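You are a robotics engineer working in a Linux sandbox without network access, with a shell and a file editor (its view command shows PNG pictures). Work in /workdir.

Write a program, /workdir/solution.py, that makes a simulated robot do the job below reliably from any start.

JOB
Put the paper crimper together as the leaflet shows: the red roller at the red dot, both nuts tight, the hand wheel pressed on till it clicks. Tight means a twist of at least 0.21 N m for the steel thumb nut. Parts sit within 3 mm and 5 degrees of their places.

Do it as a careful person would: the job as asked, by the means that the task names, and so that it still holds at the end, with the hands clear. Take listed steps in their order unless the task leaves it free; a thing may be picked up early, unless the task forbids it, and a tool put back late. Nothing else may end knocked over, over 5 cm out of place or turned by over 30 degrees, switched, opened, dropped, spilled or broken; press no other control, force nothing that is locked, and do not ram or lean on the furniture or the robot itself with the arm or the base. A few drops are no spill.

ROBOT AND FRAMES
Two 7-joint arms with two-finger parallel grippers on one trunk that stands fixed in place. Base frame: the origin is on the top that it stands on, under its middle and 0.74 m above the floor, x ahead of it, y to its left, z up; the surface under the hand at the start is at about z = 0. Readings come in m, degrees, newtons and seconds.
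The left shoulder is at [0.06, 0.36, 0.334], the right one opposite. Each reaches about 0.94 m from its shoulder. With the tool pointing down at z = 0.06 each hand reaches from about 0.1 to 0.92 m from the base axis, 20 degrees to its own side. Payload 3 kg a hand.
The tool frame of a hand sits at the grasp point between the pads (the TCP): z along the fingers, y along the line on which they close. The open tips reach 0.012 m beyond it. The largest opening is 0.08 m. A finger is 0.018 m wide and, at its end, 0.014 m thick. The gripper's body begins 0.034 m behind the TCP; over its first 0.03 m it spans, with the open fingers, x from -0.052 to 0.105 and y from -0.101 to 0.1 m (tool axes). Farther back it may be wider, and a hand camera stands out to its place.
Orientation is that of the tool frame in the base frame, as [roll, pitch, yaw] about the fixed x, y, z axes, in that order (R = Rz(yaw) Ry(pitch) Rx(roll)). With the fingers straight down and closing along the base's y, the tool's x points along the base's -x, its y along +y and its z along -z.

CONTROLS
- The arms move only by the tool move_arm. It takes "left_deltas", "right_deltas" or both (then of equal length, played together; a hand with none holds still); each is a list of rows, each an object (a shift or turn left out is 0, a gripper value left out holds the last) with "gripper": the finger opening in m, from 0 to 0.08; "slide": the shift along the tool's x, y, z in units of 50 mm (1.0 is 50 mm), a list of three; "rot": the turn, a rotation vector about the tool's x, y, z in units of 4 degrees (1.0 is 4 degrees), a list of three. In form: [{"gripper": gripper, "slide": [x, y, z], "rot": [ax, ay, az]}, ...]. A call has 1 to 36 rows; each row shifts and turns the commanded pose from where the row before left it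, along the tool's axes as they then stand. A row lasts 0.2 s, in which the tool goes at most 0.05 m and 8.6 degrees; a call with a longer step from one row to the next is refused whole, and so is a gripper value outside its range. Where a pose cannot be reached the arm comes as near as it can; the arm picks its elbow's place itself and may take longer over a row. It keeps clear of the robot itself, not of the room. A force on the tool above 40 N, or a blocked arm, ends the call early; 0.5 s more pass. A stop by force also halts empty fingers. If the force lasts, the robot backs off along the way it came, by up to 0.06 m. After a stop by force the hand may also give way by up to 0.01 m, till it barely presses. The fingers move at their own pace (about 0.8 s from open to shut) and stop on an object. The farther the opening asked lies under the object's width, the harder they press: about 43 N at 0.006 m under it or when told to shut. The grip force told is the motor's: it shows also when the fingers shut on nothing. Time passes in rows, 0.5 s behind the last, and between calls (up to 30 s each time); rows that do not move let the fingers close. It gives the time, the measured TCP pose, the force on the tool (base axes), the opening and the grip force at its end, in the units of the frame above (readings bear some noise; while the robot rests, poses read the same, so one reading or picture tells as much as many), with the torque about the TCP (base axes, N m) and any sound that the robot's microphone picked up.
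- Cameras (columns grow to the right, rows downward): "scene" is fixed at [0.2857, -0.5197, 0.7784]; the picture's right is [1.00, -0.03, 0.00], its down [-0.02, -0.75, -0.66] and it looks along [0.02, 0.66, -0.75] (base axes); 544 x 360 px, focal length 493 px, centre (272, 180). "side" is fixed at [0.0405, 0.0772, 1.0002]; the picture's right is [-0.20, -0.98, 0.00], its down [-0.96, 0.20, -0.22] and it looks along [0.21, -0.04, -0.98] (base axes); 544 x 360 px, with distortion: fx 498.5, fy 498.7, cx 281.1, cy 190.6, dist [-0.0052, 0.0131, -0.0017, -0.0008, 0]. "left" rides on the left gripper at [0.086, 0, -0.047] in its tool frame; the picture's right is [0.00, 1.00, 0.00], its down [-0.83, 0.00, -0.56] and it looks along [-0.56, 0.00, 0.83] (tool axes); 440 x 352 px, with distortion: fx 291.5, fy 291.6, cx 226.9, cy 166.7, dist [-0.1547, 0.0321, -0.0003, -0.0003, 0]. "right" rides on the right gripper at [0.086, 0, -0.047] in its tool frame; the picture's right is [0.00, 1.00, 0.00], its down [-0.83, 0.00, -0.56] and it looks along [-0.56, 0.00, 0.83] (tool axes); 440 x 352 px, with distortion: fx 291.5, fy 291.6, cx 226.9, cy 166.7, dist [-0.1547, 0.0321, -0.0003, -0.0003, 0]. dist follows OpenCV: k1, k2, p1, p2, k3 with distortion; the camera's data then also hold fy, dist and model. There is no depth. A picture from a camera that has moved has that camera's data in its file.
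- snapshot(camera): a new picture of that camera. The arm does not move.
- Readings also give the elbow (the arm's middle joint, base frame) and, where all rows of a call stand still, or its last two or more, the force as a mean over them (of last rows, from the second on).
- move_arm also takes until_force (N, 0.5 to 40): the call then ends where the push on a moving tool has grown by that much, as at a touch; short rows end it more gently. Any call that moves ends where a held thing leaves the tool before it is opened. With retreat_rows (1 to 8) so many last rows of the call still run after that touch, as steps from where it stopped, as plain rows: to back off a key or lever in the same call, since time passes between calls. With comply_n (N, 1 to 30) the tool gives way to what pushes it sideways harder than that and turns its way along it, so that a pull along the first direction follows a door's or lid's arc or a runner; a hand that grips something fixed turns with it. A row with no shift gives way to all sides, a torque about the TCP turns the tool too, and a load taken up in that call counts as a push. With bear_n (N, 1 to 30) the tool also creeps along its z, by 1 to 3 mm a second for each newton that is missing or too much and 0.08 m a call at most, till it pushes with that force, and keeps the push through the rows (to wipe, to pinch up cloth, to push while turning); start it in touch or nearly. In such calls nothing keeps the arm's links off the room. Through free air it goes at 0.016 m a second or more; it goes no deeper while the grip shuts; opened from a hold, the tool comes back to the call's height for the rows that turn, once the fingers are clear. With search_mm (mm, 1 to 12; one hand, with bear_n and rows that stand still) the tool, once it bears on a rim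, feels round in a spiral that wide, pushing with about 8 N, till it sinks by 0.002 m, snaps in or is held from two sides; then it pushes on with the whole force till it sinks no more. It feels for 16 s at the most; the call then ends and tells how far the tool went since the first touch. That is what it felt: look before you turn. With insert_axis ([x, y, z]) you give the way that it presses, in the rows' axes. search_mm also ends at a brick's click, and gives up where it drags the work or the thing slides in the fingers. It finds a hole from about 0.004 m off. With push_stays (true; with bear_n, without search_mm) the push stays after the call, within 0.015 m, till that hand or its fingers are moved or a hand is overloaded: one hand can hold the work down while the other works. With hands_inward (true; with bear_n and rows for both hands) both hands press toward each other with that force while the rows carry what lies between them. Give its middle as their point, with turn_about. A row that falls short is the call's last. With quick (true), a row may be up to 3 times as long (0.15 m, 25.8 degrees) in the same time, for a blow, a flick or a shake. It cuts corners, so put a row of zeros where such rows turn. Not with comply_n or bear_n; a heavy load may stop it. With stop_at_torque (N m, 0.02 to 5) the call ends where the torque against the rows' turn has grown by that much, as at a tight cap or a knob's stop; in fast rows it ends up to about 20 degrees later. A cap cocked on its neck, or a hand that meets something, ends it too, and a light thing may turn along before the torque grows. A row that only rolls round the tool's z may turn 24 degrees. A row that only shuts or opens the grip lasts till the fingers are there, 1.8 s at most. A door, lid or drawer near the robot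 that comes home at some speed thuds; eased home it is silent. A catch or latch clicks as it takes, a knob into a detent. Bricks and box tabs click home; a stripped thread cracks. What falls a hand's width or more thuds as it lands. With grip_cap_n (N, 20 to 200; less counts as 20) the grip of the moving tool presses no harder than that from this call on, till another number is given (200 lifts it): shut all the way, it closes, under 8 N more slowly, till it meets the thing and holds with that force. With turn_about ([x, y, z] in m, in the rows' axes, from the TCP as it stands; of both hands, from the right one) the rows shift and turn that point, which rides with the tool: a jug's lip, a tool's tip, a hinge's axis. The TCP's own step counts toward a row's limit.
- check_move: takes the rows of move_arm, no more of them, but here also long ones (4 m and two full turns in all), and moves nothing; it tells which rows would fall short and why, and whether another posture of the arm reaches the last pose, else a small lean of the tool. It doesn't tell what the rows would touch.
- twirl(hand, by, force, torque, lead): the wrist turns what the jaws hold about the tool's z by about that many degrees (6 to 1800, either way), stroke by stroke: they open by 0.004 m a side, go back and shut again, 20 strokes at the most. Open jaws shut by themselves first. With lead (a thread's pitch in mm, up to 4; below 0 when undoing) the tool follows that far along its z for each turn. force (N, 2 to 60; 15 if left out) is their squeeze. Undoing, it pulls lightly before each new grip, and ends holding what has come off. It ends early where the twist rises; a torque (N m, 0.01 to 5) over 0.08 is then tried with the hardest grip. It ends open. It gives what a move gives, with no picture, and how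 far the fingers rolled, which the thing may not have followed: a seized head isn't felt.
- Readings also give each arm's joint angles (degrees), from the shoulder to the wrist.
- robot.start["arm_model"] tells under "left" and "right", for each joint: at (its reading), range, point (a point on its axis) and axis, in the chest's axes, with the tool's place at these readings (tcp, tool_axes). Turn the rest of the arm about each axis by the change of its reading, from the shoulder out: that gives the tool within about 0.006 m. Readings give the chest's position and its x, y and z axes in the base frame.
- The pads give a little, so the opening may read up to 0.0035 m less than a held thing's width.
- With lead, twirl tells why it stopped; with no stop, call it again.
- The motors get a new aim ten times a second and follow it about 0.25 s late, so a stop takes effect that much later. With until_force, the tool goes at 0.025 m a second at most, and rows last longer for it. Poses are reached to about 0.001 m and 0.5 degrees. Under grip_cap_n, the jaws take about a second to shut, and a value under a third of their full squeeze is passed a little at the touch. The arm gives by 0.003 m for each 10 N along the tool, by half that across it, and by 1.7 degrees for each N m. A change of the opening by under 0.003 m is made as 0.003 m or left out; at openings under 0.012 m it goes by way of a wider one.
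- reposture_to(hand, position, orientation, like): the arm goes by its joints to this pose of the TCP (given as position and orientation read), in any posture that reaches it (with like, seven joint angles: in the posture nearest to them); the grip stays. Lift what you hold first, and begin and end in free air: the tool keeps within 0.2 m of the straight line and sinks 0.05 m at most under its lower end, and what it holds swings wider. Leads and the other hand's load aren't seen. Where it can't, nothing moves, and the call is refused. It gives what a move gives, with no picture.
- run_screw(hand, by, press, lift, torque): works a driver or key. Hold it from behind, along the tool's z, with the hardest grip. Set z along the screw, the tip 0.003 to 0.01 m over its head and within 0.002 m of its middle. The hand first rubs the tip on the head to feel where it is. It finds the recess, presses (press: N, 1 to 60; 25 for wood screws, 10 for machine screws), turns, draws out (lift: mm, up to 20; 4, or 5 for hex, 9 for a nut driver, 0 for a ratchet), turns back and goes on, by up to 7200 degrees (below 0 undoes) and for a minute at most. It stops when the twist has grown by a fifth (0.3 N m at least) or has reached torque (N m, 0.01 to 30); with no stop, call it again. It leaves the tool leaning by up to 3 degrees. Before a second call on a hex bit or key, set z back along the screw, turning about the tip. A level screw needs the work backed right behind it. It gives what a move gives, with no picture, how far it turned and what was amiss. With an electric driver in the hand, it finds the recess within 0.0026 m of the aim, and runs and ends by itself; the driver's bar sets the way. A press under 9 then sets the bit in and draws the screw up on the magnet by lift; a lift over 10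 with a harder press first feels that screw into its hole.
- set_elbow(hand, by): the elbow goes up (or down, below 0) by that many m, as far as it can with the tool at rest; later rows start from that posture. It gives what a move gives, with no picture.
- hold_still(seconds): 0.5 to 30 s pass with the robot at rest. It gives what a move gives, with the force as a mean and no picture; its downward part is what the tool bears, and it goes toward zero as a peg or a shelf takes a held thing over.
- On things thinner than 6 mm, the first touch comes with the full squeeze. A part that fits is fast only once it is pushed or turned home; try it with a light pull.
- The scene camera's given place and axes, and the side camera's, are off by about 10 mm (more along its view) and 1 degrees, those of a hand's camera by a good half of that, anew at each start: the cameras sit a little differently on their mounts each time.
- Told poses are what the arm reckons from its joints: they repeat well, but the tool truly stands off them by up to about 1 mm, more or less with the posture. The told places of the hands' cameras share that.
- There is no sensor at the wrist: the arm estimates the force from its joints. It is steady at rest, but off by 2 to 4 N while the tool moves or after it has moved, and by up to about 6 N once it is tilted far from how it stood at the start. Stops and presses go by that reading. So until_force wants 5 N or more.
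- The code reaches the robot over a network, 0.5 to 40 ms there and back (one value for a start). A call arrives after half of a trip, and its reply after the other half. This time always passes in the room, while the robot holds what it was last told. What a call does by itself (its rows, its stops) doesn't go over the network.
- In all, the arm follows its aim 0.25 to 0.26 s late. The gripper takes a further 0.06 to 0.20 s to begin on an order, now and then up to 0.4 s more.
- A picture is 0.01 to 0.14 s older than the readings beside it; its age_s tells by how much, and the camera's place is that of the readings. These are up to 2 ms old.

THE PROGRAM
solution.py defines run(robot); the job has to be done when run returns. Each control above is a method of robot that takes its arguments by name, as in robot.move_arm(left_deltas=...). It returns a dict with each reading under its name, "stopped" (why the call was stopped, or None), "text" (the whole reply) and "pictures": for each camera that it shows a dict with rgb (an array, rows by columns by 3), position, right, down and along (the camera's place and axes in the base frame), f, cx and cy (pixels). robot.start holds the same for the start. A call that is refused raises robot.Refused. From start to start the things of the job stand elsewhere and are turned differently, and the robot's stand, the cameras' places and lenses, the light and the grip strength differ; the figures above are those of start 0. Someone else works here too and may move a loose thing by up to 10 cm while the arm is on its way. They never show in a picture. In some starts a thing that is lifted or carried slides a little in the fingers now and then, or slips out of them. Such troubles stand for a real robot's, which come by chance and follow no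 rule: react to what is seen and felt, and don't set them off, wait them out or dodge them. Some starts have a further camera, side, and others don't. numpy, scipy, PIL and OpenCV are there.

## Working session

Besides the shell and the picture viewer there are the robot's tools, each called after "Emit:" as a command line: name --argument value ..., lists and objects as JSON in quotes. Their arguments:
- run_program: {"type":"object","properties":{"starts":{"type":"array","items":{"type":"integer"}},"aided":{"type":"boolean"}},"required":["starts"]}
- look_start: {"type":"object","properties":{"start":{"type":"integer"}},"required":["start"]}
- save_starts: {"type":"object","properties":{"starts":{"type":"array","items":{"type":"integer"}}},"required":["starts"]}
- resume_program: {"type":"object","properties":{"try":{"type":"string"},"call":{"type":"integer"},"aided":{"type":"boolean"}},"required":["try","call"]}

Start 0 reads:
t: 0.0
left_position: [0.4668, 0.2502, 0.3153]
left_orientation: [180.0, 0.0, -180.0]
left_force: [0.0, 0.0, 0.0]
left_moment: [0.0, 0.0, 0.0]
left_gripper_width: 0.0799
left_finger_force: 0.0
left_joint angles: [7.9, -20.9, 6.9, 143.2, 2.9, 57.6, 12.7]
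left_elbow: [0.0229, 0.355, 0.6577]
right_position: [0.4844, -0.1774, 0.3828]
right_orientation: [180.0, 0.0, -180.0]
right_force: [0.0, 0.0, 0.0]
right_moment: [0.0, 0.0, 0.0]
right_gripper_width: 0.0799
right_finger_force: 0.0
right_joint angles: [13.5, -17.0, 8.9, 129.2, 2.8, 67.6, 21.0]
right_elbow: [0.0431, -0.3512, 0.66]
chest position: [0.0, 0.0002, 0.3341]
chest axes: [[1.0, 0.0, 0.0], [0.0, 1.0, 0.0], [0.0, 0.0, 1.0]]
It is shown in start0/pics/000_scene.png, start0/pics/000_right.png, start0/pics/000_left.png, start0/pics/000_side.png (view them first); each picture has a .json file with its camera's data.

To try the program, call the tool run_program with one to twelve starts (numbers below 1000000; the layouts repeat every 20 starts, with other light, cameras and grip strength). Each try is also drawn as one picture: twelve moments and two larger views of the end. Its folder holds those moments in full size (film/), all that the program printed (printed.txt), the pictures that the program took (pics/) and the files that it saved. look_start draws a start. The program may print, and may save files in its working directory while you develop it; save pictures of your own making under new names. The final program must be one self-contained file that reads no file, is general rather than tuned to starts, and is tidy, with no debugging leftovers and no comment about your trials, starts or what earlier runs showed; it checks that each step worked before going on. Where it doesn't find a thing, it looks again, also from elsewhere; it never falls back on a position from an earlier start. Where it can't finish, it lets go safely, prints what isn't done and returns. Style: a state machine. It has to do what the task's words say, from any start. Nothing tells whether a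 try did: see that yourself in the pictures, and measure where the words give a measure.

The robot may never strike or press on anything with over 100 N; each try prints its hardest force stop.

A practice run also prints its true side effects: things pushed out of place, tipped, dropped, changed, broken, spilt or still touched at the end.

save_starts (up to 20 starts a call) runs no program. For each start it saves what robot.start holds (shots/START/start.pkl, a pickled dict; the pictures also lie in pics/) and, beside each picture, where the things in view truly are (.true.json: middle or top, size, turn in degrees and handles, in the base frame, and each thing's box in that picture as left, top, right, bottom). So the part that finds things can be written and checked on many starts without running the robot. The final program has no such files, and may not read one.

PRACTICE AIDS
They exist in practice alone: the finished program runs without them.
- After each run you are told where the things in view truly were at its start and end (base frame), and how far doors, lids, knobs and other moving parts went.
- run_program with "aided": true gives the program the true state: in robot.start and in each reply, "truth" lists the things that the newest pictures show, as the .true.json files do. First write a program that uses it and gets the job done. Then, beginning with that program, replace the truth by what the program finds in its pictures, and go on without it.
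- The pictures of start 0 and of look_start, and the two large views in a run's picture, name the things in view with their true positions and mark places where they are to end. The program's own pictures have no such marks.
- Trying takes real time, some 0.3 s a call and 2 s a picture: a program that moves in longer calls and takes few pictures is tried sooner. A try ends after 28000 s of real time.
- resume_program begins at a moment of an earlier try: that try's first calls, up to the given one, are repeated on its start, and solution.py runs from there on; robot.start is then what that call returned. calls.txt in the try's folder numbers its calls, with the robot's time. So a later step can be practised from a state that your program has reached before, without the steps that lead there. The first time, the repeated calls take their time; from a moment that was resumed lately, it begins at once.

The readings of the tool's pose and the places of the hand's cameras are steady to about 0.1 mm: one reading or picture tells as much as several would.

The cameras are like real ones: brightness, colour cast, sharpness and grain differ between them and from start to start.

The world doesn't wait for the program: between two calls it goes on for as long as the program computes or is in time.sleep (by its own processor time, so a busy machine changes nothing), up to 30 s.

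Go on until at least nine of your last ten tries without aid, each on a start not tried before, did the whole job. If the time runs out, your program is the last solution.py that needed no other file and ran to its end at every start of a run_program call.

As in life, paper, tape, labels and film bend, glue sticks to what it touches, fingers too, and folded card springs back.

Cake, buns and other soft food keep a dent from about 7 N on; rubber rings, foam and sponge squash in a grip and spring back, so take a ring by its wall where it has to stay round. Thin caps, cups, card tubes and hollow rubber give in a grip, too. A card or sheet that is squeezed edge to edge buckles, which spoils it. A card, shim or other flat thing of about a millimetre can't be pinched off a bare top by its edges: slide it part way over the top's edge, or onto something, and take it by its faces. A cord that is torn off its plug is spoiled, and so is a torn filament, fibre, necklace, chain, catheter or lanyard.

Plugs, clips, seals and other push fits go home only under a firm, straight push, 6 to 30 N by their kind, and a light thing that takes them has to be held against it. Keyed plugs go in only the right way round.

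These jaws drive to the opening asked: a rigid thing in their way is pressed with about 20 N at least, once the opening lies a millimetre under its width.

```bash
cd /workdir; ls -laR . | head -50; cat start0/pics/*.json
```

```text
.:
total 16
drwxr-xr-x  4 agent agent 4096 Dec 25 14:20 .
drwxr-xr-x 22 root  root  4096 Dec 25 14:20 ..
drwxr-xr-x  2 agent agent 4096 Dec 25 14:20 pics
drwxr-xr-x  3 agent agent 4096 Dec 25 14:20 start0

./pics:
total 8
drwxr-xr-x 2 agent agent 4096 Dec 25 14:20 .
drwxr-xr-x 4 agent agent 4096 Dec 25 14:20 ..

./start0:
total 12
drwxr-xr-x 3 agent agent 4096 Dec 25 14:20 .
drwxr-xr-x 4 agent agent 4096 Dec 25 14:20 ..
drwxr-xr-x 2 agent agent 4096 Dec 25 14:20 pics

./start0/pics:
total 1004
drwxr-xr-x 2 agent agent   4096 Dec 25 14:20 .
drwxr-xr-x 3 agent agent   4096 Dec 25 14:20 ..
-rw-r--r-- 1 agent agent    271 Jan  1  1970 000_left.json
-rw-r--r-- 1 agent agent 175707 Jan  1  1970 000_left.png
-rw-r--r-- 1 agent agent    272 Jan  1  1970 000_right.json
-rw-r--r-- 1 agent agent 204159 Jan  1  1970 000_right.png
-rw-r--r-- 1 agent agent    198 Jan  1  1970 000_scene.json
-rw-r--r-- 1 agent agent 301197 Jan  1  1970 000_scene.png
-rw-r--r-- 1 agent agent    278 Jan  1  1970 000_side.json
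-rw-r--r-- 1 agent agent 317609 Jan  1  1970 000_side.png
{"position": [0.3809, 0.25, 0.3637], "right": [0.0007, 1.0, 0.0011], "down": [0.8271, -0.0012, 0.562], "along": [0.562, 0.0005, -0.8271], "f": 291.5, "cx": 226.9, "cy": 166.7, "fy": 291.6, "dist": [-0.1547, 0.0321, -0.0003, -0.0003, 0], "model": "radial", "age_s": 0.031}{"position": [0.399, -0.177, 0.43], "right": [0.0013, 1.0, 0.0012], "down": [0.8273, -0.0017, 0.5617], "along": [0.5617, 0.0002, -0.8273], "f": 291.5, "cx": 226.9, "cy": 166.7, "fy": 291.6, "dist": [-0.1547, 0.0321, -0.0003, -0.0003, 0], "model": "radial", "age_s": 0.025}{"position": [0.2857, -0.5197, 0.7784], "right": [0.9996, -0.0265, 0.0], "down": [-0.0198, -0.747, -0.6645], "along": [0.0176, 0.6643, -0.7473], "f": 492.7, "cx": 272.0, "cy": 180.0, "age_s": 0.066}{"position": [0.0405, 0.0772, 1.0002], "right": [-0.2011, -0.9796, 0.0], "down": [-0.9561, 0.1963, -0.2178], "along": [0.2134, -0.0438, -0.976], "f": 498.5, "cx": 281.1, "cy": 190.6, "fy": 498.7, "dist": [-0.0052, 0.0131, -0.0017, -0.0008, 0], "model": "radial", "age_s": 0.076}
```

View /workdir/start0/pics/000_scene.png

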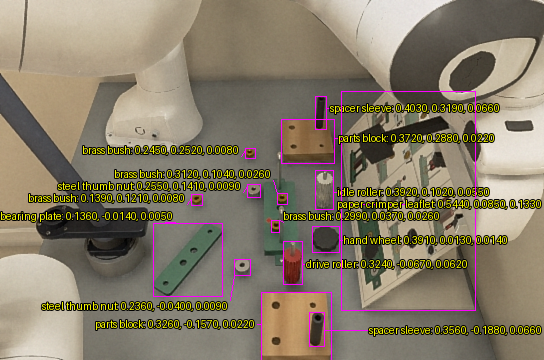

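View /workdir/start0/pics/000_right.png

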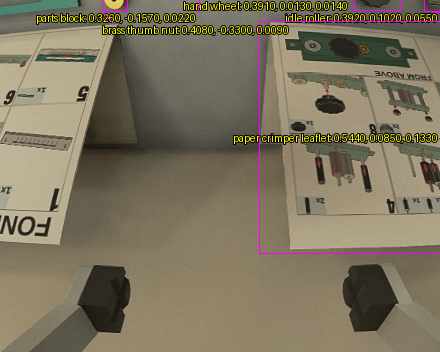

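View /workdir/start0/pics/000_left.png

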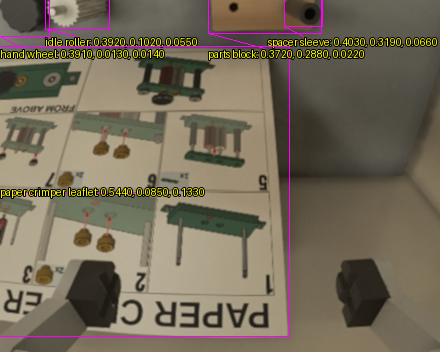

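View /workdir/start0/pics/000_side.png

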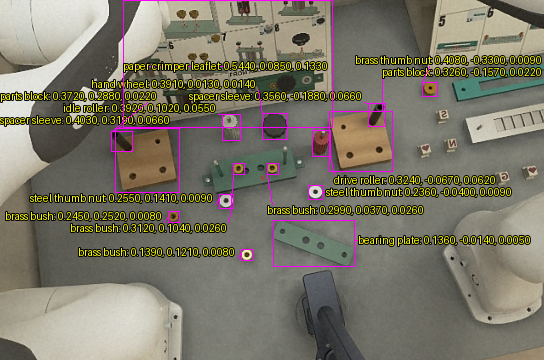

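Emit:
save_starts --starts '[0,1,2,3,4,5,6,7,8,9,10,11,12,13,14,15,16,17,18,19]'

```text
shots/0: start.pkl, pics/000_scene.true.json, pics/000_right.true.json, pics/000_left.true.json, pics/000_side.true.json
shots/1: start.pkl, pics/000_scene.true.json, pics/000_right.true.json, pics/000_left.true.json, pics/000_side.true.json
shots/2: start.pkl, pics/000_scene.true.json, pics/000_right.true.json, pics/000_left.true.json, pics/000_side.true.json
shots/3: start.pkl, pics/000_scene.true.json, pics/000_right.true.json, pics/000_left.true.json, pics/000_side.true.json
shots/4: start.pkl, pics/000_scene.true.json, pics/000_right.true.json, pics/000_left.true.json, pics/000_side.true.json
shots/5: start.pkl, pics/000_scene.true.json, pics/000_right.true.json, pics/000_left.true.json, pics/000_side.true.json
shots/6: start.pkl, pics/000_scene.true.json, pics/000_right.true.json, pics/000_left.true.json, pics/000_side.true.json
shots/7: start.pkl, pics/000_scene.true.json, pics/000_right.true.json, pics/000_left.true.json, pics/000_side.true.json
shots/8: start.pkl, pics/000_scene.true.json, pics/000_right.true.json, pics/000_left.true.json, pics/000_side.true.json
shots/9: start.pkl, pics/000_scene.true.json, pics/000_right.true.json, pics/000_left.true.json, pics/000_side.true.json
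shots/10: start.pkl, pics/000_scene.true.json, pics/000_right.true.json, pics/000_left.true.json, pics/000_side.true.json
shots/11: start.pkl, pics/000_scene.true.json, pics/000_right.true.json, pics/000_left.true.json, pics/000_side.true.json
shots/12: start.pkl, pics/000_scene.true.json, pics/000_right.true.json, pics/000_left.true.json, pics/000_side.true.json
shots/13: start.pkl, pics/000_scene.true.json, pics/000_right.true.json, pics/000_left.true.json, pics/000_side.true.json
shots/14: start.pkl, pics/000_scene.true.json, pics/000_right.true.json, pics/000_left.true.json, pics/000_side.true.json
shots/15: start.pkl, pics/000_scene.true.json, pics/000_right.true.json, pics/000_left.true.json, pics/000_side.true.json
shots/16: start.pkl, pics/000_scene.true.json, pics/000_right.true.json, pics/000_left.true.json, pics/000_side.true.json
shots/17: start.pkl, pics/000_scene.true.json, pics/000_right.true.json, pics/000_left.true.json, pics/000_side.true.json
shots/18: start.pkl, pics/000_scene.true.json, pics/000_right.true.json, pics/000_left.true.json, pics/000_side.true.json
shots/19: start.pkl, pics/000_scene.true.json, pics/000_right.true.json, pics/000_left.true.json, pics/000_side.true.json
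```

```bash
cd /workdir; nproc; free -g; python3 -c "import cv2, numpy, scipy, PIL, sys; print(cv2.__version__, numpy.__version__, scipy.__version__, PIL.__version__, sys.version)"; pip list 2>/dev/null | head -60
```

```text
2
               total        used        free      shared  buff/cache   available
Mem:               3           0           3           0           0           3
Swap:              0           0           0
4.12.0 2.3.5 1.16.1 12.3.0 3.13.15 (main, Aug  5 2026, 12:25:43) [GCC 15.3.0]
```

```bash
cd /workdir; ls shots/0 shots/0/pics; cat shots/0/pics/000_side.true.json; echo; python3 -c "
import pickle
d=pickle.load(open('shots/0/start.pkl','rb'))
for k,v in d.items():
    if k=='pictures':
        for c,p in v.items(): print(c,{a:(b if a!='rgb' else b.shape) for a,b in p.items()})
    else: print(k,repr(v))
"
```

```text
shots/0:
pics
start.pkl

shots/0/pics:
000_left.json
000_left.png
000_left.true.json
000_right.json
000_right.png
000_right.true.json
000_scene.json
000_scene.png
000_scene.true.json
000_side.json
000_side.png
000_side.true.json
{"time_s": 0.0, "things": [{"name": "brass bush", "centre": [0.299, 0.037, 0.026], "size": [0.021, 0.021, 0.016], "yaw": 121.0, "tilt": 0, "foot_top_z": [0.018, 0.034], "box": [267, 163, 278, 174]}, {"name": "brass bush", "centre": [0.245, 0.252, 0.008], "size": [0.021, 0.021, 0.016], "yaw": -53.0, "tilt": 0, "foot_top_z": [0.0, 0.016], "box": [168, 211, 179, 222]}, {"name": "spacer sleeve", "centre": [0.403, 0.319, 0.066], "size": [0.018, 0.018, 0.08], "yaw": -89.0, "tilt": 0, "foot_top_z": [0.026, 0.106], "box": [111, 131, 132, 151]}, {"name": "idle roller", "centre": [0.392, 0.102, 0.055], "size": [0.03, 0.03, 0.11], "yaw": 166.0, "tilt": 0, "foot_top_z": [0.0, 0.11], "box": [222, 114, 240, 140]}, {"name":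 "brass bush", "centre": [0.139, 0.121, 0.008], "size": [0.021, 0.021, 0.016], "yaw": -125.0, "tilt": 0, "foot_top_z": [0.0, 0.016], "box": [241, 249, 252, 260]}, {"name": "brass bush", "centre": [0.312, 0.104, 0.026], "size": [0.021, 0.021, 0.016], "yaw": 16.0, "tilt": 0, "foot_top_z": [0.018, 0.034], "box": [233, 163, 244, 174]}, {"name": "spacer sleeve", "centre": [0.356, -0.188, 0.066], "size": [0.018, 0.018, 0.08], "yaw": -91.0, "tilt": 0, "foot_top_z": [0.026, 0.106], "box": [368, 103, 385, 126]}, {"name": "drive roller", "centre": [0.324, -0.067, 0.062], "size": [0.03, 0.03, 0.124], "yaw": -95.0, "tilt": 0, "foot_top_z": [0.0, 0.124], "box": [312, 130, 330, 156]}, {"name": "bearing plate", "centre": [0.136, -0.014, 0.005], "size": [0.164, 0.04, 0.01], "yaw": -123.0, "tilt": 0, "foot_top_z": [0.0, 0.01], "box": [273, 220, 354, 266]}, {"name": "steel thumb nut", "centre": [0.255, 0.141, 0.009], "size": [0.028, 0.028, 0.018], "yaw": -146.0, "tilt": 0, "foot_top_z": [0.0, 0.018], "box": [219, 194, 233, 208]}, {"name": "steel thumb nut", "centre": [0.236, -0.04, 0.009], "size": [0.028, 0.028, 0.018], "yaw": 131.0, "tilt": 0, "foot_top_z": [0.0, 0.018], "box": [308, 185, 322, 199]}, {"name": "hand wheel", "centre": [0.391, 0.013, 0.014], "size": [0.052, 0.052, 0.027], "yaw": -32.0, "tilt": 0, "foot_top_z": [0.0, 0.027], "box": [262, 113, 287, 139]}, {"name": "paper crimper leaflet", "centre": [0.544, 0.085, 0.133], "size": [0.42, 0.193, 0.265], "yaw": -91.0, "tilt": 0, "foot_top_z": [0.0, 0.265], "box": [123, 0, 332, 127]}, {"name": "parts block", "centre": [0.372, 0.288, 0.022], "size": [0.11, 0.11, 0.044], "yaw": -89.0, "tilt": 0, "foot_top_z": [0.0, 0.044], "box": [115, 128, 179, 192]}, {"name": "parts block", "centre": [0.326, -0.157, 0.022], "size": [0.11, 0.11, 0.044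], "yaw": -91.0, "tilt": 0, "foot_top_z": [0.0, 0.044], "box": [329, 111, 392, 171]}, {"name": "brass thumb nut", "centre": [0.408, -0.33, 0.009], "size": [0.028, 0.028, 0.018], "yaw": 90.0, "tilt": 0, "foot_top_z": [0.0, 0.018], "box": [422, 82, 437, 96]}]}
stopped None
text 't: 0.0\nleft_position: [0.4668, 0.2502, 0.3153]\nleft_orientation: [180.0, 0.0, -180.0]\nleft_force: [0.0, 0.0, 0.0]\nleft_moment: [0.0, 0.0, 0.0]\nleft_gripper_width: 0.0799\nleft_finger_force: 0.0\nleft_joint angles: [7.9, -20.9, 6.9, 143.2, 2.9, 57.6, 12.7]\nleft_elbow: [0.0229, 0.355, 0.6577]\nright_position: [0.4844, -0.1774, 0.3828]\nright_orientation: [180.0, 0.0, -180.0]\nright_force: [0.0, 0.0, 0.0]\nright_moment: [0.0, 0.0, 0.0]\nright_gripper_width: 0.0799\nright_finger_force: 0.0\nright_joint angles: [13.5, -17.0, 8.9, 129.2, 2.8, 67.6, 21.0]\nright_elbow: [0.0431, -0.3512, 0.66]\nchest position: [0.0, 0.0002, 0.3341]\nchest axes: [[1.0, 0.0, 0.0], [0.0, 1.0, 0.0], [0.0, 0.0, 1.0]]'
t 0.0
left_position [0.4668, 0.2502, 0.3153]
left_orientation [180.0, 0.0, -180.0]
left_force [0.0, 0.0, 0.0]
left_moment [0.0, 0.0, 0.0]
left_gripper_width 0.0799
left_finger_force 0.0
left_joint angles [7.9, -20.9, 6.9, 143.2, 2.9, 57.6, 12.7]
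left_elbow [0.0229, 0.355, 0.6577]
right_position [0.4844, -0.1774, 0.3828]
right_orientation [180.0, 0.0, -180.0]
right_force [0.0, 0.0, 0.0]
right_moment [0.0, 0.0, 0.0]
right_gripper_width 0.0799
right_finger_force 0.0
right_joint angles [13.5, -17.0, 8.9, 129.2, 2.8, 67.6, 21.0]
right_elbow [0.0431, -0.3512, 0.66]
chest position [0.0, 0.0002, 0.3341]
chest axes [[1.0, 0.0, 0.0], [0.0, 1.0, 0.0], [0.0, 0.0, 1.0]]
scene {'position': array([ 0.2857, -0.5197,  0.7784]), 'right': array([ 0.9996, -0.0265,  0.    ]), 'down': array([-0.0198, -0.747 , -0.6645]), 'along': array([ 0.0176,  0.6643, -0.7473]), 'f': 492.7, 'cx': 272.0, 'cy': 180.0, 'age_s': 0.066, 'rgb': (360, 544, 3)}
right {'position': array([ 0.399, -0.177,  0.43 ]), 'right': array([0.0013, 1.    , 0.0012]), 'down': array([ 0.8273, -0.0017,  0.5617]), 'along': array([ 5.617e-01,  2.000e-04, -8.273e-01]), 'f': 291.5, 'cx': 226.9, 'cy': 166.7, 'fy': 291.6, 'dist': array([-0.1547,  0.0321, -0.0003, -0.0003,  0.    ]), 'model': 'radial', 'age_s': 0.025, 'rgb': (352, 440, 3)}
left {'position': array([0.3809, 0.25  , 0.3637]), 'right': array([7.0e-04, 1.0e+00, 1.1e-03]), 'down': array([ 0.8271, -0.0012,  0.562 ]), 'along': array([ 5.620e-01,  5.000e-04, -8.271e-01]), 'f': 291.5, 'cx': 226.9, 'cy': 166.7, 'fy': 291.6, 'dist': array([-0.1547,  0.0321, -0.0003, -0.0003,  0.    ]), 'model': 'radial', 'age_s': 0.031, 'rgb': (352, 440, 3)}
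side {'position': array([0.0405, 0.0772, 1.0002]), 'right': array([-0.2011, -0.9796,  0.    ]), 'down': array([-0.9561,  0.1963, -0.2178]), 'along': array([ 0.2134, -0.0438, -0.976 ]), 'f': 498.5, 'cx': 281.1, 'cy': 190.6, 'fy': 498.7, 'dist': array([-0.0052,  0.0131, -0.0017, -0.0008,  0.    ]), 'model': 'radial', 'age_s': 0.076, 'rgb': (360, 544, 3)}
arm_model {'left': {'at': [7.9, -20.93, 6.87, 143.23, 2.92, 57.6, 12.75], 'range': [[-164.0, 164.0], [-99.0, 99.0], [-164.0, 164.0], [6.0, 174.0], [-164.0, 164.0], [-33.0, 179.0], [-209.0, 119.0]], 'point': [[0.06, 0.36, 0.0], [0.06, 0.36, 0.0], [-0.0518, 0.3755, 0.2952], [0.0226, 0.3552, 0.3244], [0.3809, 0.2698, 0.1883], [0.3809, 0.2698, 0.1883], [0.4668, 0.2503, 0.0813]], 'axis': [[0.0, 0.0, -1.0], [0.1374, 0.9905, 0.0], [0.3539, -0.0491, -0.934], [0.2471, 0.9681, 0.0428], [-0.8235, 0.1865, 0.5358], [0.2207, 0.9753, -0.0003], [0.0, 0.0003, 1.0]], 'slides': [False, False, False, False, False, False, False], 'tcp': [0.4668, 0.2503, -0.0187], 'tool_axes': [[-1.0, 0.0, 0.0], [0.0, 1.0, -0.0003], [0.0, -0.0003, -1.0]]}, 'right': {'at': [13.49, -16.99, 8.93, 129.24, 2.83, 67.61, 20.98], 'range': [[-164.0, 164.0], [-99.0, 99.0], [-164.0, 164.0], [6.0, 174.0], [-164.0, 164.0], [-33.0, 179.0], [-209.0, 119.0]], 'point': [[0.06, -0.36, 0.0], [0.06, -0.36, 0.0], [-0.0298, -0.3815, 0.3022], [0.043, -0.3509, 0.3261], [0.4024, -0.2089, 0.2558], [0.4024, -0.2089, 0.2558], [0.4845, -0.1774, 0.1487]], 'axis': [[0.0, 0.0, 1.0], [-0.2332, 0.9724, 0.0], [-0.2842, -0.0681, 0.9564], [-0.3748, 0.926, -0.0454], [0.8632, 0.3307, -0.3814], [-0.3576, 0.9339, 0.0003], [-0.0006, 0.0001, -1.0]], 'slides': [False, False, False, False, False, False, False], 'tcp': [0.4845, -0.1774, 0.0487], 'tool_axes': [[-1.0, 0.0005, 0.0006], [0.0005, 1.0, 0.0001],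 [-0.0006, 0.0001, -1.0]]}}
```

```bash
cd /workdir; mkdir -p v; python3 -c "
from PIL import Image
import pickle,numpy as np
for cam in ['scene','side']:
  for g in range(0,20,6):
    W=Image.new('RGB',(544*3,360*2))
    for i in range(g,min(20,g+6)):
        d=pickle.load(open(f'shots/{i}/start.pkl','rb'))
        if cam in d['pictures']:
            W.paste(Image.fromarray(d['pictures'][cam]['rgb']),(544*((i-g)%3),360*((i-g)//3)))
    W.save(f'v/{cam}_{g}.png')
"
```

```text
(no output)
```

View /workdir/v/scene_0.png

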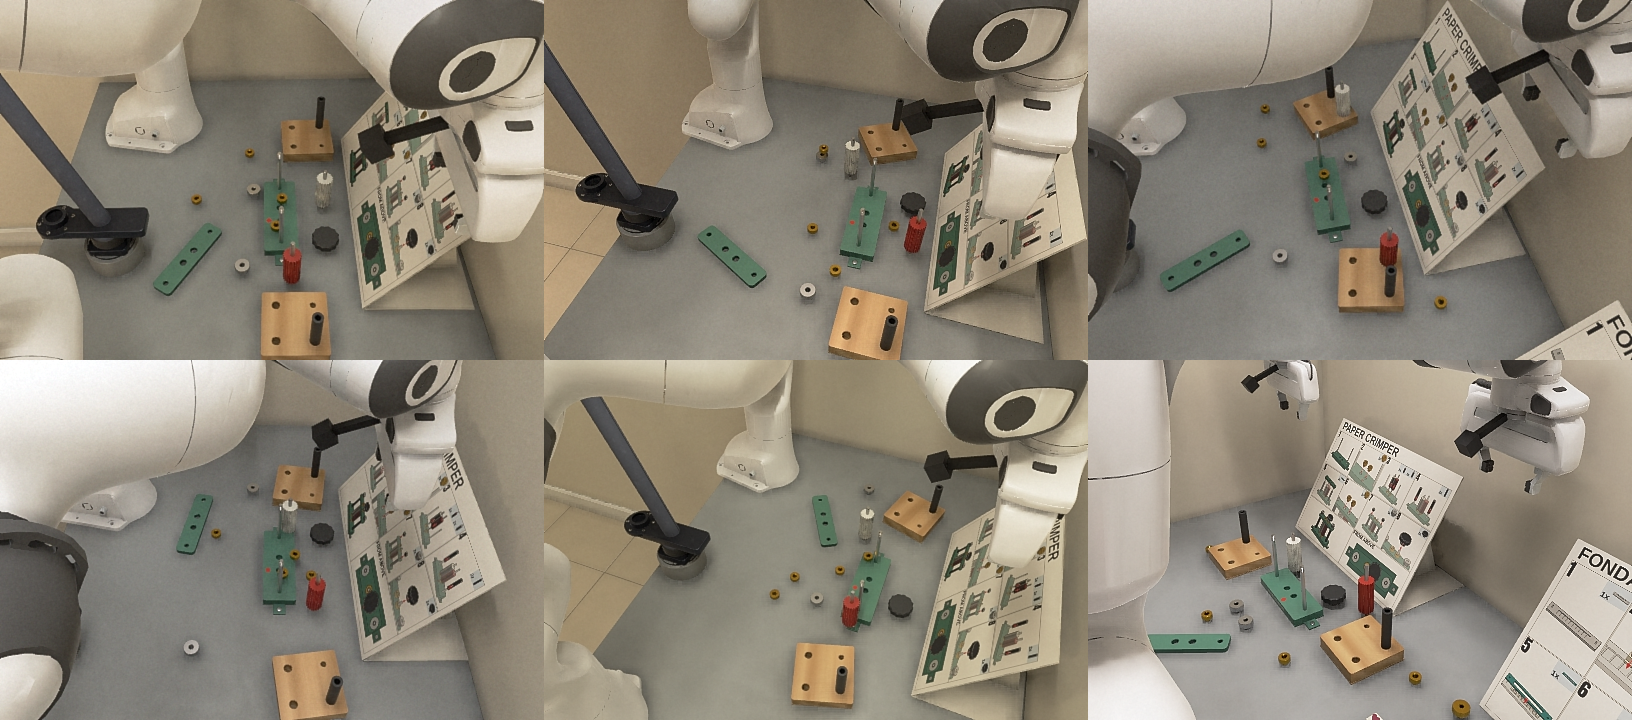

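View /workdir/v/side_0.png

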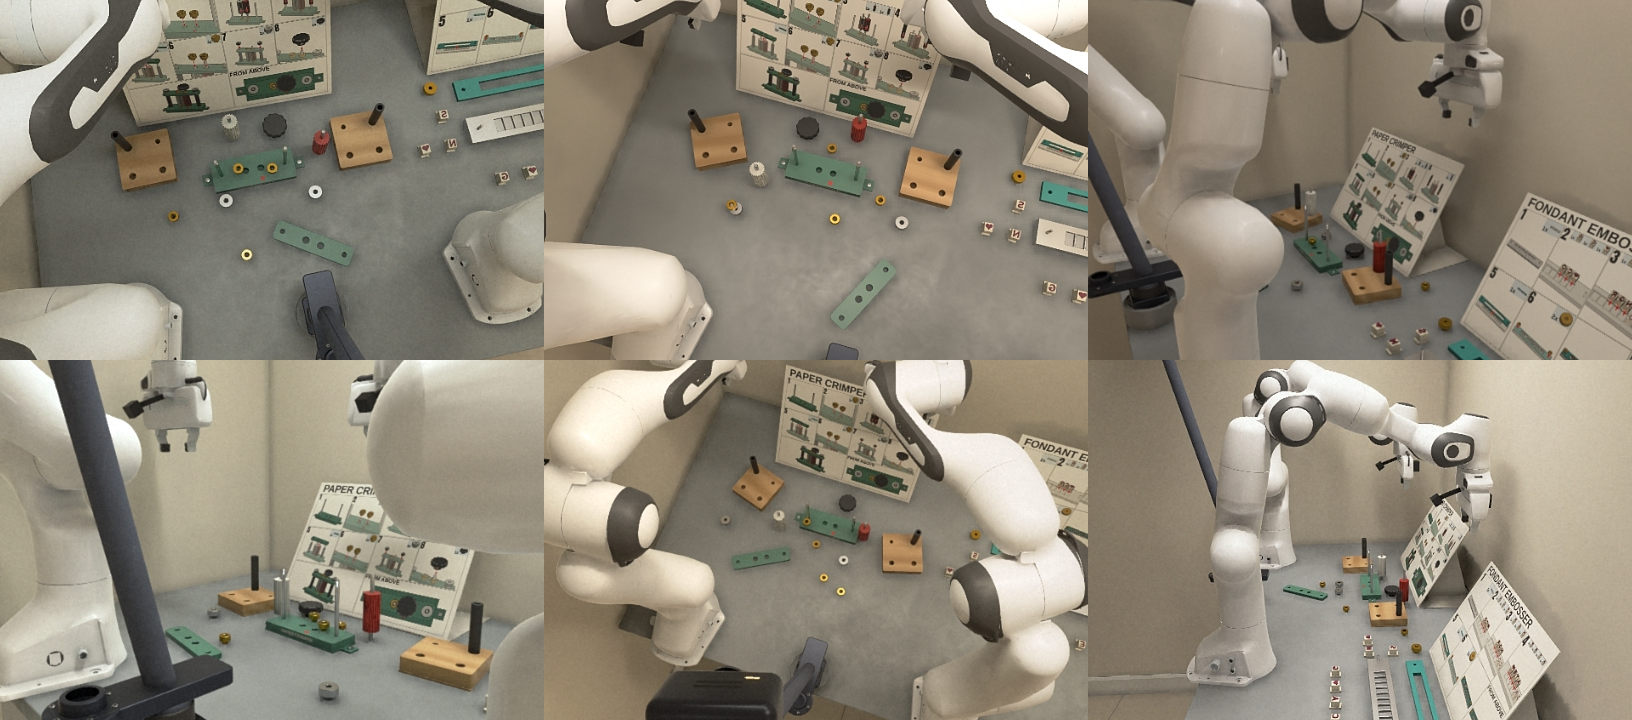

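View /workdir/v/scene_6.png

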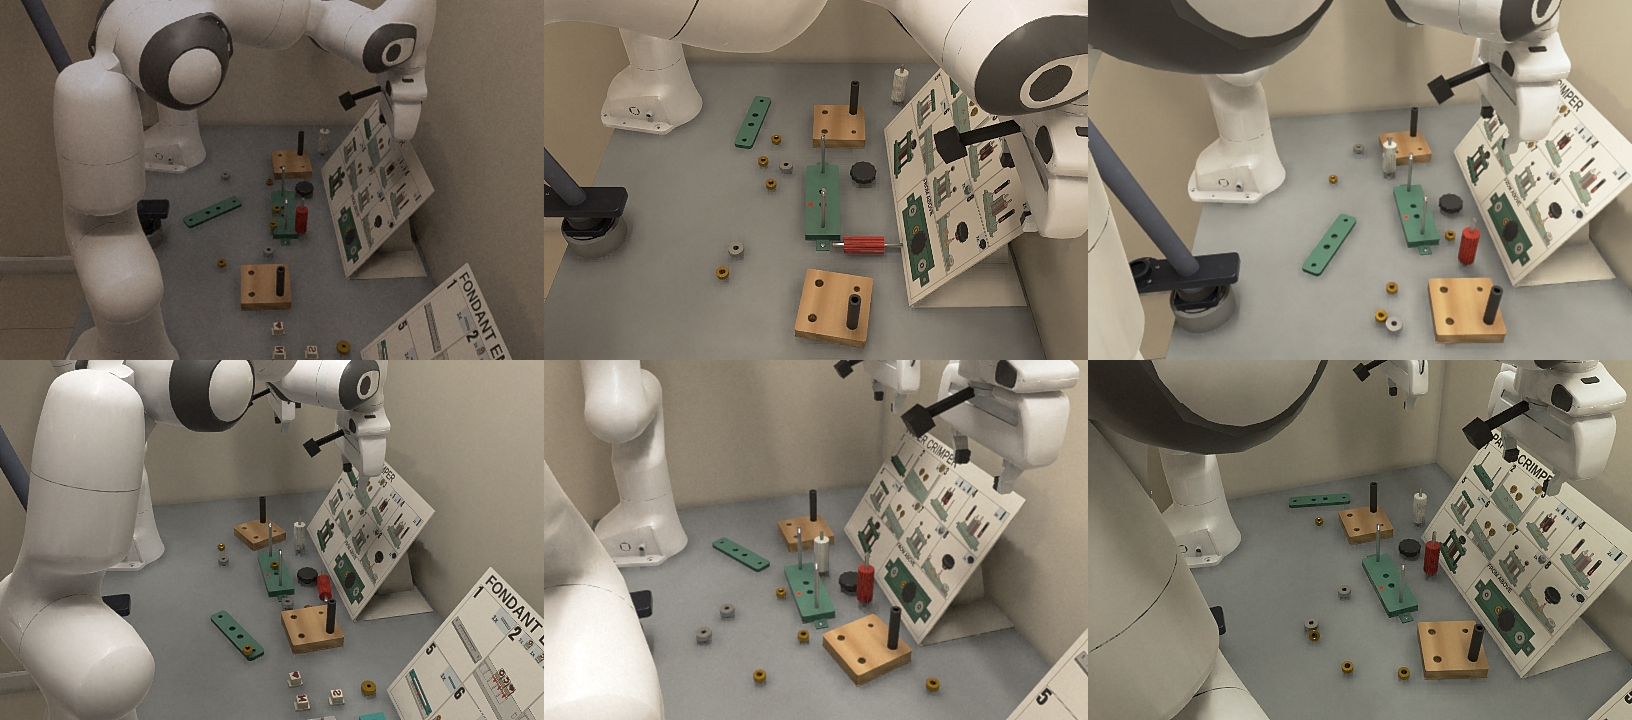

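View /workdir/v/scene_12.png

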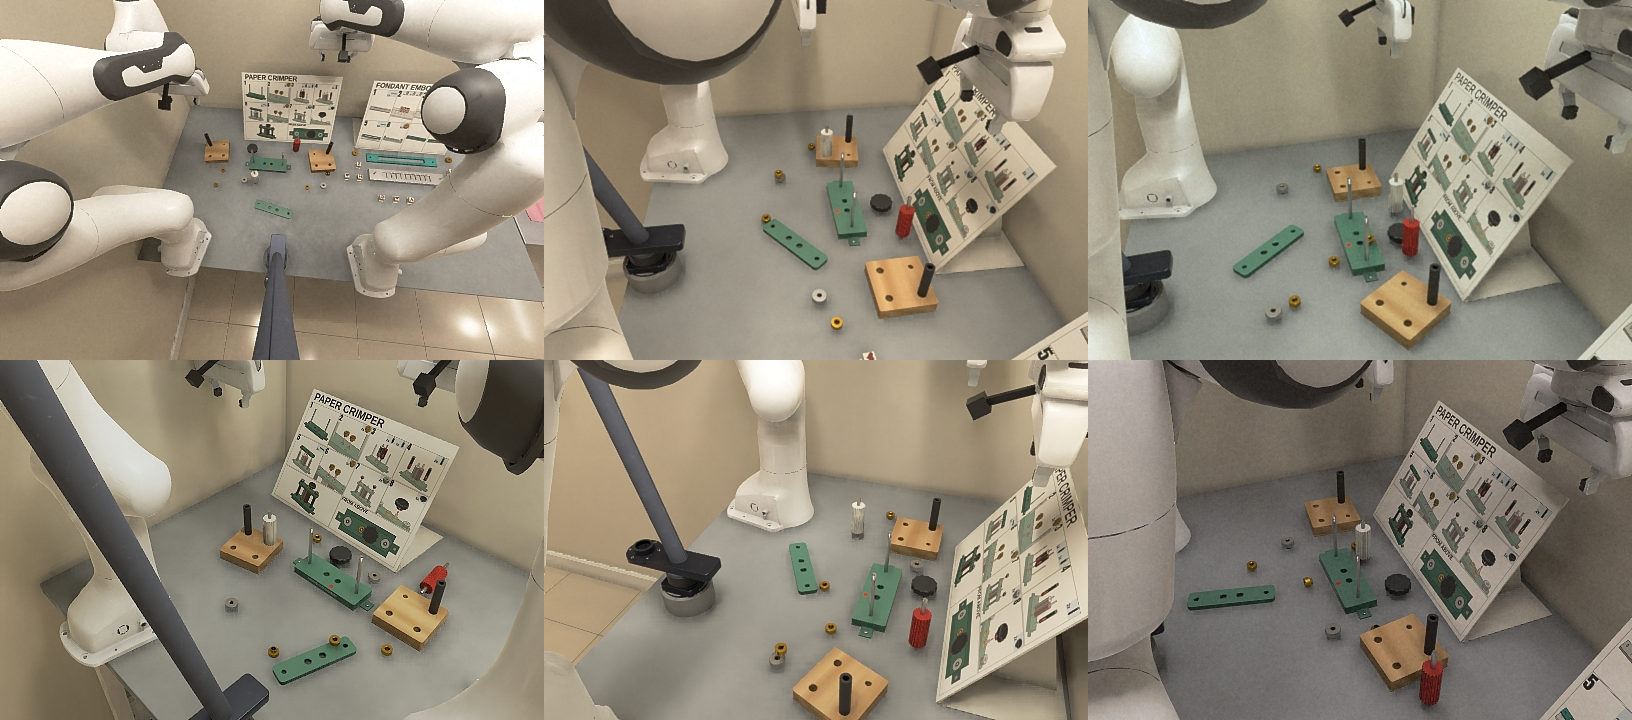

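```bash
cd /workdir; cat > truth.py <<'E'
import json,glob,pickle
def things(i):
    out={}
    for f in sorted(glob.glob(f'/workdir/shots/{i}/pics/*.true.json')):
        for t in json.load(open(f))['things']:
            out[(t['name'],tuple(t['centre']))]=t
    return [out[k] for k in sorted(out)]
if __name__=='__main__':
  for i in range(20):
    d=pickle.load(open(f'shots/{i}/start.pkl','rb'))
    print('---',i,list(d['pictures']),d['left_position'],d['right_position'],d['chest position'])
    for t in things(i):
        print('  ',t['name'],t['centre'],t['size'] if i==0 or t['tilt'] else '',t['yaw'],t['tilt'] or '',{k:v for k,v in t.items() if k not in('name','centre','size','yaw','tilt','box','foot_top_z')} or '')
E
python3 truth.py | head -150
```

```text
--- 0 ['scene', 'right', 'left', 'side'] [0.4668, 0.2502, 0.3153] [0.4844, -0.1774, 0.3828] [0.0, 0.0002, 0.3341]
   bearing plate [0.136, -0.014, 0.005] [0.164, 0.04, 0.01] -123.0  
   brass bush [0.139, 0.121, 0.008] [0.021, 0.021, 0.016] -125.0  
   brass bush [0.245, 0.252, 0.008] [0.021, 0.021, 0.016] -53.0  
   brass bush [0.299, 0.037, 0.026] [0.021, 0.021, 0.016] 121.0  
   brass bush [0.312, 0.104, 0.026] [0.021, 0.021, 0.016] 16.0  
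   brass thumb nut [0.408, -0.33, 0.009] [0.028, 0.028, 0.018] 90.0  
   drive roller [0.324, -0.067, 0.062] [0.03, 0.03, 0.124] -95.0  
   hand wheel [0.391, 0.013, 0.014] [0.052, 0.052, 0.027] -32.0  
   idle roller [0.392, 0.102, 0.055] [0.03, 0.03, 0.11] 166.0  
   paper crimper leaflet [0.544, 0.085, 0.133] [0.42, 0.193, 0.265] -91.0  
   parts block [0.326, -0.157, 0.022] [0.11, 0.11, 0.044] -91.0  
   parts block [0.372, 0.288, 0.022] [0.11, 0.11, 0.044] -89.0  
   spacer sleeve [0.356, -0.188, 0.066] [0.018, 0.018, 0.08] -91.0  
   spacer sleeve [0.403, 0.319, 0.066] [0.018, 0.018, 0.08] -89.0  
   steel thumb nut [0.236, -0.04, 0.009] [0.028, 0.028, 0.018] 131.0  
   steel thumb nut [0.255, 0.141, 0.009] [0.028, 0.028, 0.018] -146.0  
--- 1 ['scene', 'right', 'left', 'side'] [0.5132, 0.4335, 0.2971] [0.5573, -0.0493, 0.3418] [0.0001, -0.0001, 0.334]
   bearing plate [0.18, -0.016, 0.005]  -29.0  
   brass bush [0.281, 0.294, 0.026]  -114.0  
   brass bush [0.313, 0.08, 0.008]  52.0  
   brass bush [0.378, -0.003, 0.008]  -138.0  
   brass bush [0.466, 0.127, 0.008]  35.0  
   brass thumb nut [0.508, -0.28, 0.009]  90.0  
   drive roller [0.505, 0.08, 0.062]  88.0  
   hand wheel [0.495, 0.191, 0.014]  -9.0  
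   idle roller [0.353, 0.253, 0.055]  -15.0  
   paper crimper leaflet [0.642, 0.167, 0.133]  -91.0  
   parts block [0.415, 0.372, 0.022]  -63.0  
   parts block [0.455, -0.094, 0.022]  -91.0  
   spacer sleeve [0.429, 0.414, 0.066]  -63.0  
   spacer sleeve [0.486, -0.125, 0.066]  -91.0  
   steel thumb nut [0.279, 0.287, 0.009]  23.0  
   steel thumb nut [0.341, -0.057, 0.009]  97.0  
--- 2 ['scene', 'right', 'left', 'side'] [0.4081, 0.3717, 0.3917] [0.6586, -0.1487, 0.386] [-0.0, -0.0001, 0.3342]
   bearing plate [0.169, -0.02, 0.005]  -156.0  
   brass bush [0.294, 0.239, 0.008]  -37.0  
   brass bush [0.311, 0.343, 0.008]  -34.0  
   brass bush [0.41, 0.109, 0.026]  -33.0  
   brass bush [0.558, -0.193, 0.008]  5.0  
   brass thumb nut [0.508, -0.33, 0.009]  90.0  
   drive roller [0.489, -0.103, 0.068]  -102.0  
   hand wheel [0.494, 0.029, 0.014]  113.0  
   idle roller [0.481, 0.276, 0.061]  -73.0  
   paper crimper leaflet [0.642, 0.076, 0.133]  -90.0  
   parts block [0.443, 0.296, 0.022]  -73.0  
   parts block [0.452, -0.127, 0.022]  -102.0  
   spacer sleeve [0.463, 0.335, 0.066]  -73.0  
   spacer sleeve [0.476, -0.163, 0.066]  -102.0  
   steel thumb nut [0.303, -0.048, 0.009]  103.0  
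   steel thumb nut [0.472, 0.154, 0.009]  -165.0  
--- 3 ['scene', 'right', 'left', 'side'] [0.3272, 0.4675, 0.3495] [0.5429, 0.0913, 0.3497] [-0.0001, 0.0001, 0.334]
   bearing plate [0.227, 0.289, 0.005]  80.0  
   brass bush [0.275, 0.255, 0.008]  -58.0  
   brass bush [0.414, 0.144, 0.026]  54.0  
   brass bush [0.439, 0.189, 0.026]  -82.0  
   brass bush [0.472, 0.151, 0.008]  93.0  
   drive roller [0.472, 0.082, 0.062]  -95.0  
   hand wheel [0.499, 0.253, 0.014]  -10.0  
   idle roller [0.428, 0.267, 0.055]  3.0  
   paper crimper leaflet [0.646, 0.189, 0.133]  -89.0  
   parts block [0.456, -0.075, 0.022]  -82.0  
   parts block [0.456, 0.394, 0.022]  -98.0  
   spacer sleeve [0.491, -0.101, 0.066]  -82.0  
   spacer sleeve [0.491, 0.42, 0.066]  -98.0  
   steel thumb nut [0.251, -0.007, 0.009]  -79.0  
   steel thumb nut [0.349, 0.387, 0.009]  -178.0  
--- 4 ['scene', 'right', 'left', 'side'] [0.5374, 0.4205, 0.3829] [0.5788, -0.0427, 0.3996] [-0.0001, 0.0, 0.334]
   bearing plate [0.255, 0.231, 0.005]  118.0  
   brass bush [0.23, -0.013, 0.008]  151.0  
   brass bush [0.253, 0.044, 0.008]  -15.0  
   brass bush [0.34, 0.095, 0.008]  7.0  
   brass bush [0.39, 0.14, 0.026]  163.0  
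   drive roller [0.399, -0.025, 0.066]  76.0  
   hand wheel [0.487, 0.048, 0.014]  132.0  
   idle roller [0.363, 0.209, 0.055]  4.0  
   paper crimper leaflet [0.649, 0.086, 0.133]  -91.0  
   parts block [0.388, -0.144, 0.022]  -74.0  
   parts block [0.458, 0.314, 0.022]  -108.0  
   spacer sleeve [0.426, -0.165, 0.066]  -74.0  
   spacer sleeve [0.497, 0.333, 0.066]  -108.0  
   steel thumb nut [0.318, 0.007, 0.009]  -175.0  
   steel thumb nut [0.329, 0.367, 0.009]  -8.0  
--- 5 ['scene', 'right', 'left', 'side'] [0.5537, 0.3256, 0.3112] [0.6604, -0.2176, 0.3309] [0.0001, 0.0, 0.334]
   bearing plate [0.184, 0.052, 0.005]  -31.0  
   brass bush [0.242, 0.1, 0.008]  8.0  
   brass bush [0.321, -0.085, 0.008]  -56.0  
   brass bush [0.487, -0.241, 0.008]  -168.0  
   brass thumb nut [0.508, -0.33, 0.009]  90.0  
   drive roller [0.508, -0.056, 0.062]  149.0  
   hand wheel [0.478, 0.019, 0.014]  -26.0  
   idle roller [0.454, 0.146, 0.055]  -38.0  
   letter s tile [0.443, -0.34, 0.013]  -93.0  
   paper crimper leaflet [0.642, 0.127, 0.133]  -89.0  
   parts block [0.37, 0.265, 0.022]  -88.0  
   parts block [0.448, -0.135, 0.022]  -90.0  
   spacer sleeve [0.399, 0.297, 0.066]  -88.0  
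   spacer sleeve [0.479, -0.166, 0.066]  -90.0  
   steel thumb nut [0.299, 0.04, 0.009]  94.0  
   steel thumb nut [0.301, 0.097, 0.009]  110.0  
--- 6 ['scene', 'right', 'left', 'side'] [0.4538, 0.428, 0.3987] [0.5581, -0.042, 0.3487] [-0.0, 0.0001, 0.3341]
   bearing plate [0.17, 0.092, 0.005]  33.0  
   brass bush [0.202, -0.097, 0.008]  -28.0  
   brass bush [0.325, 0.216, 0.008] [0.021, 0.021, 0.016] 31.0 180 
   brass bush [0.328, 0.013, 0.026]  -115.0  
   brass bush [0.339, 0.073, 0.026]  -96.0  
   drive roller [0.397, 0.003, 0.062]  -90.0  
   hand wheel [0.421, 0.17, 0.014]  -165.0  
   idle roller [0.493, 0.354, 0.055]  -18.0  
   paper crimper leaflet [0.582, 0.067, 0.133]  -88.0  
   parts block [0.304, -0.171, 0.022]  -89.0  
   parts block [0.391, 0.291, 0.022]  -87.0  
   spacer sleeve [0.335, -0.202, 0.066]  -89.0  
   spacer sleeve [0.42, 0.324, 0.066]  -87.0  
   steel thumb nut [0.197, 0.24, 0.009]  -135.0  
   steel thumb nut [0.314, -0.061, 0.009]  -125.0  
--- 7 ['scene', 'right', 'left', 'side'] [0.4452, 0.3504, 0.3927] [0.6299, -0.1506, 0.316] [-0.0, 0.0001, 0.334]
   bearing plate [0.255, 0.306, 0.005]  -102.0  
   brass bush [0.238, -0.084, 0.008]  175.0  
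   brass bush [0.287, 0.177, 0.008]  -121.0  
   brass bush [0.307, 0.115, 0.008]  106.0  
   brass bush [0.31, 0.241, 0.008]  10.0  
   brass thumb nut [0.508, -0.33, 0.009]  90.0  
   drive roller [0.487, -0.028, 0.015] [0.03, 0.03, 0.124] -90.0 90 
   hand wheel [0.488, 0.139, 0.014]  -105.0  
   idle roller [0.58, 0.37, 0.055]  -168.0  
   paper crimper leaflet [0.641, 0.07, 0.133]  -89.0  
   parts block [0.427, -0.147, 0.022]  -100.0  
   parts block [0.444, 0.281, 0.022]  -91.0  
   spacer sleeve [0.452, -0.182, 0.066]  -100.0  
   spacer sleeve [0.476, 0.311, 0.066]  -91.0  
   steel thumb nut [0.256, -0.038, 0.009]  58.0  
   steel thumb nut [0.334, 0.162, 0.009]  168.0  
--- 8 ['scene', 'right', 'left', 'side'] [0.4406, 0.5073, 0.3193] [0.4838, 0.0372, 0.3063] [-0.0001, -0.0, 0.334]
   bearing plate [0.226, 0.12, 0.005]  -122.0  
   brass bush [0.244, 0.315, 0.008]  -178.0  
   brass bush [0.299, -0.063, 0.008]  -12.0  
   brass bush [0.327, -0.009, 0.008]  12.0  
   brass bush [0.464, 0.102, 0.008]  26.0  
   drive roller [0.473, 0.032, 0.062]  44.0  
   hand wheel [0.488, 0.187, 0.014]  -79.0  
   heart tile [0.378, -0.183, 0.013]  -86.0  
   idle roller [0.377, 0.322, 0.055]  -77.0  
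   paper crimper leaflet [0.645, 0.179, 0.133]  -92.0  
   parts block [0.432, 0.414, 0.022]  -86.0  
   parts block [0.44, -0.068, 0.022]  -96.0  
   spacer sleeve [0.461, 0.447, 0.066]  -86.0  
   spacer sleeve [0.468, -0.103, 0.066]  -96.0  
   steel thumb nut [0.317, -0.083, 0.009]  19.0  
   steel thumb nut [0.317, 0.428, 0.009]  -171.0  Traceback (most recent call last):
  File "/workdir/truth.py", line 13, in <module>
    print('  ',t['name'],t['centre'],t['size'] if i==0 or t['tilt'] else '',t['yaw'],t['tilt'] or '',{k:v for k,v in t.items() if k not in('name','centre','size','yaw','tilt','box','foot_top_z')} or '')
    ~~~~~^^^^^^^^^^^^^^^^^^^^^^^^^^^^^^^^^^^^^^^^^^^^^^^^^^^^^^^^^^^^^^^^^^^^^^^^^^^^^^^^^^^^^^^^^^^^^^^^^^^^^^^^^^^^^^^^^^^^^^^^^^^^^^^^^^^^^^^^^^^^^^^^^^^^^^^^^^^^^^^^^^^^^^^^^^^^^^^^^^^^^^^^^^^^^^^^^
BrokenPipeError: [Errno 32] Broken pipe
```

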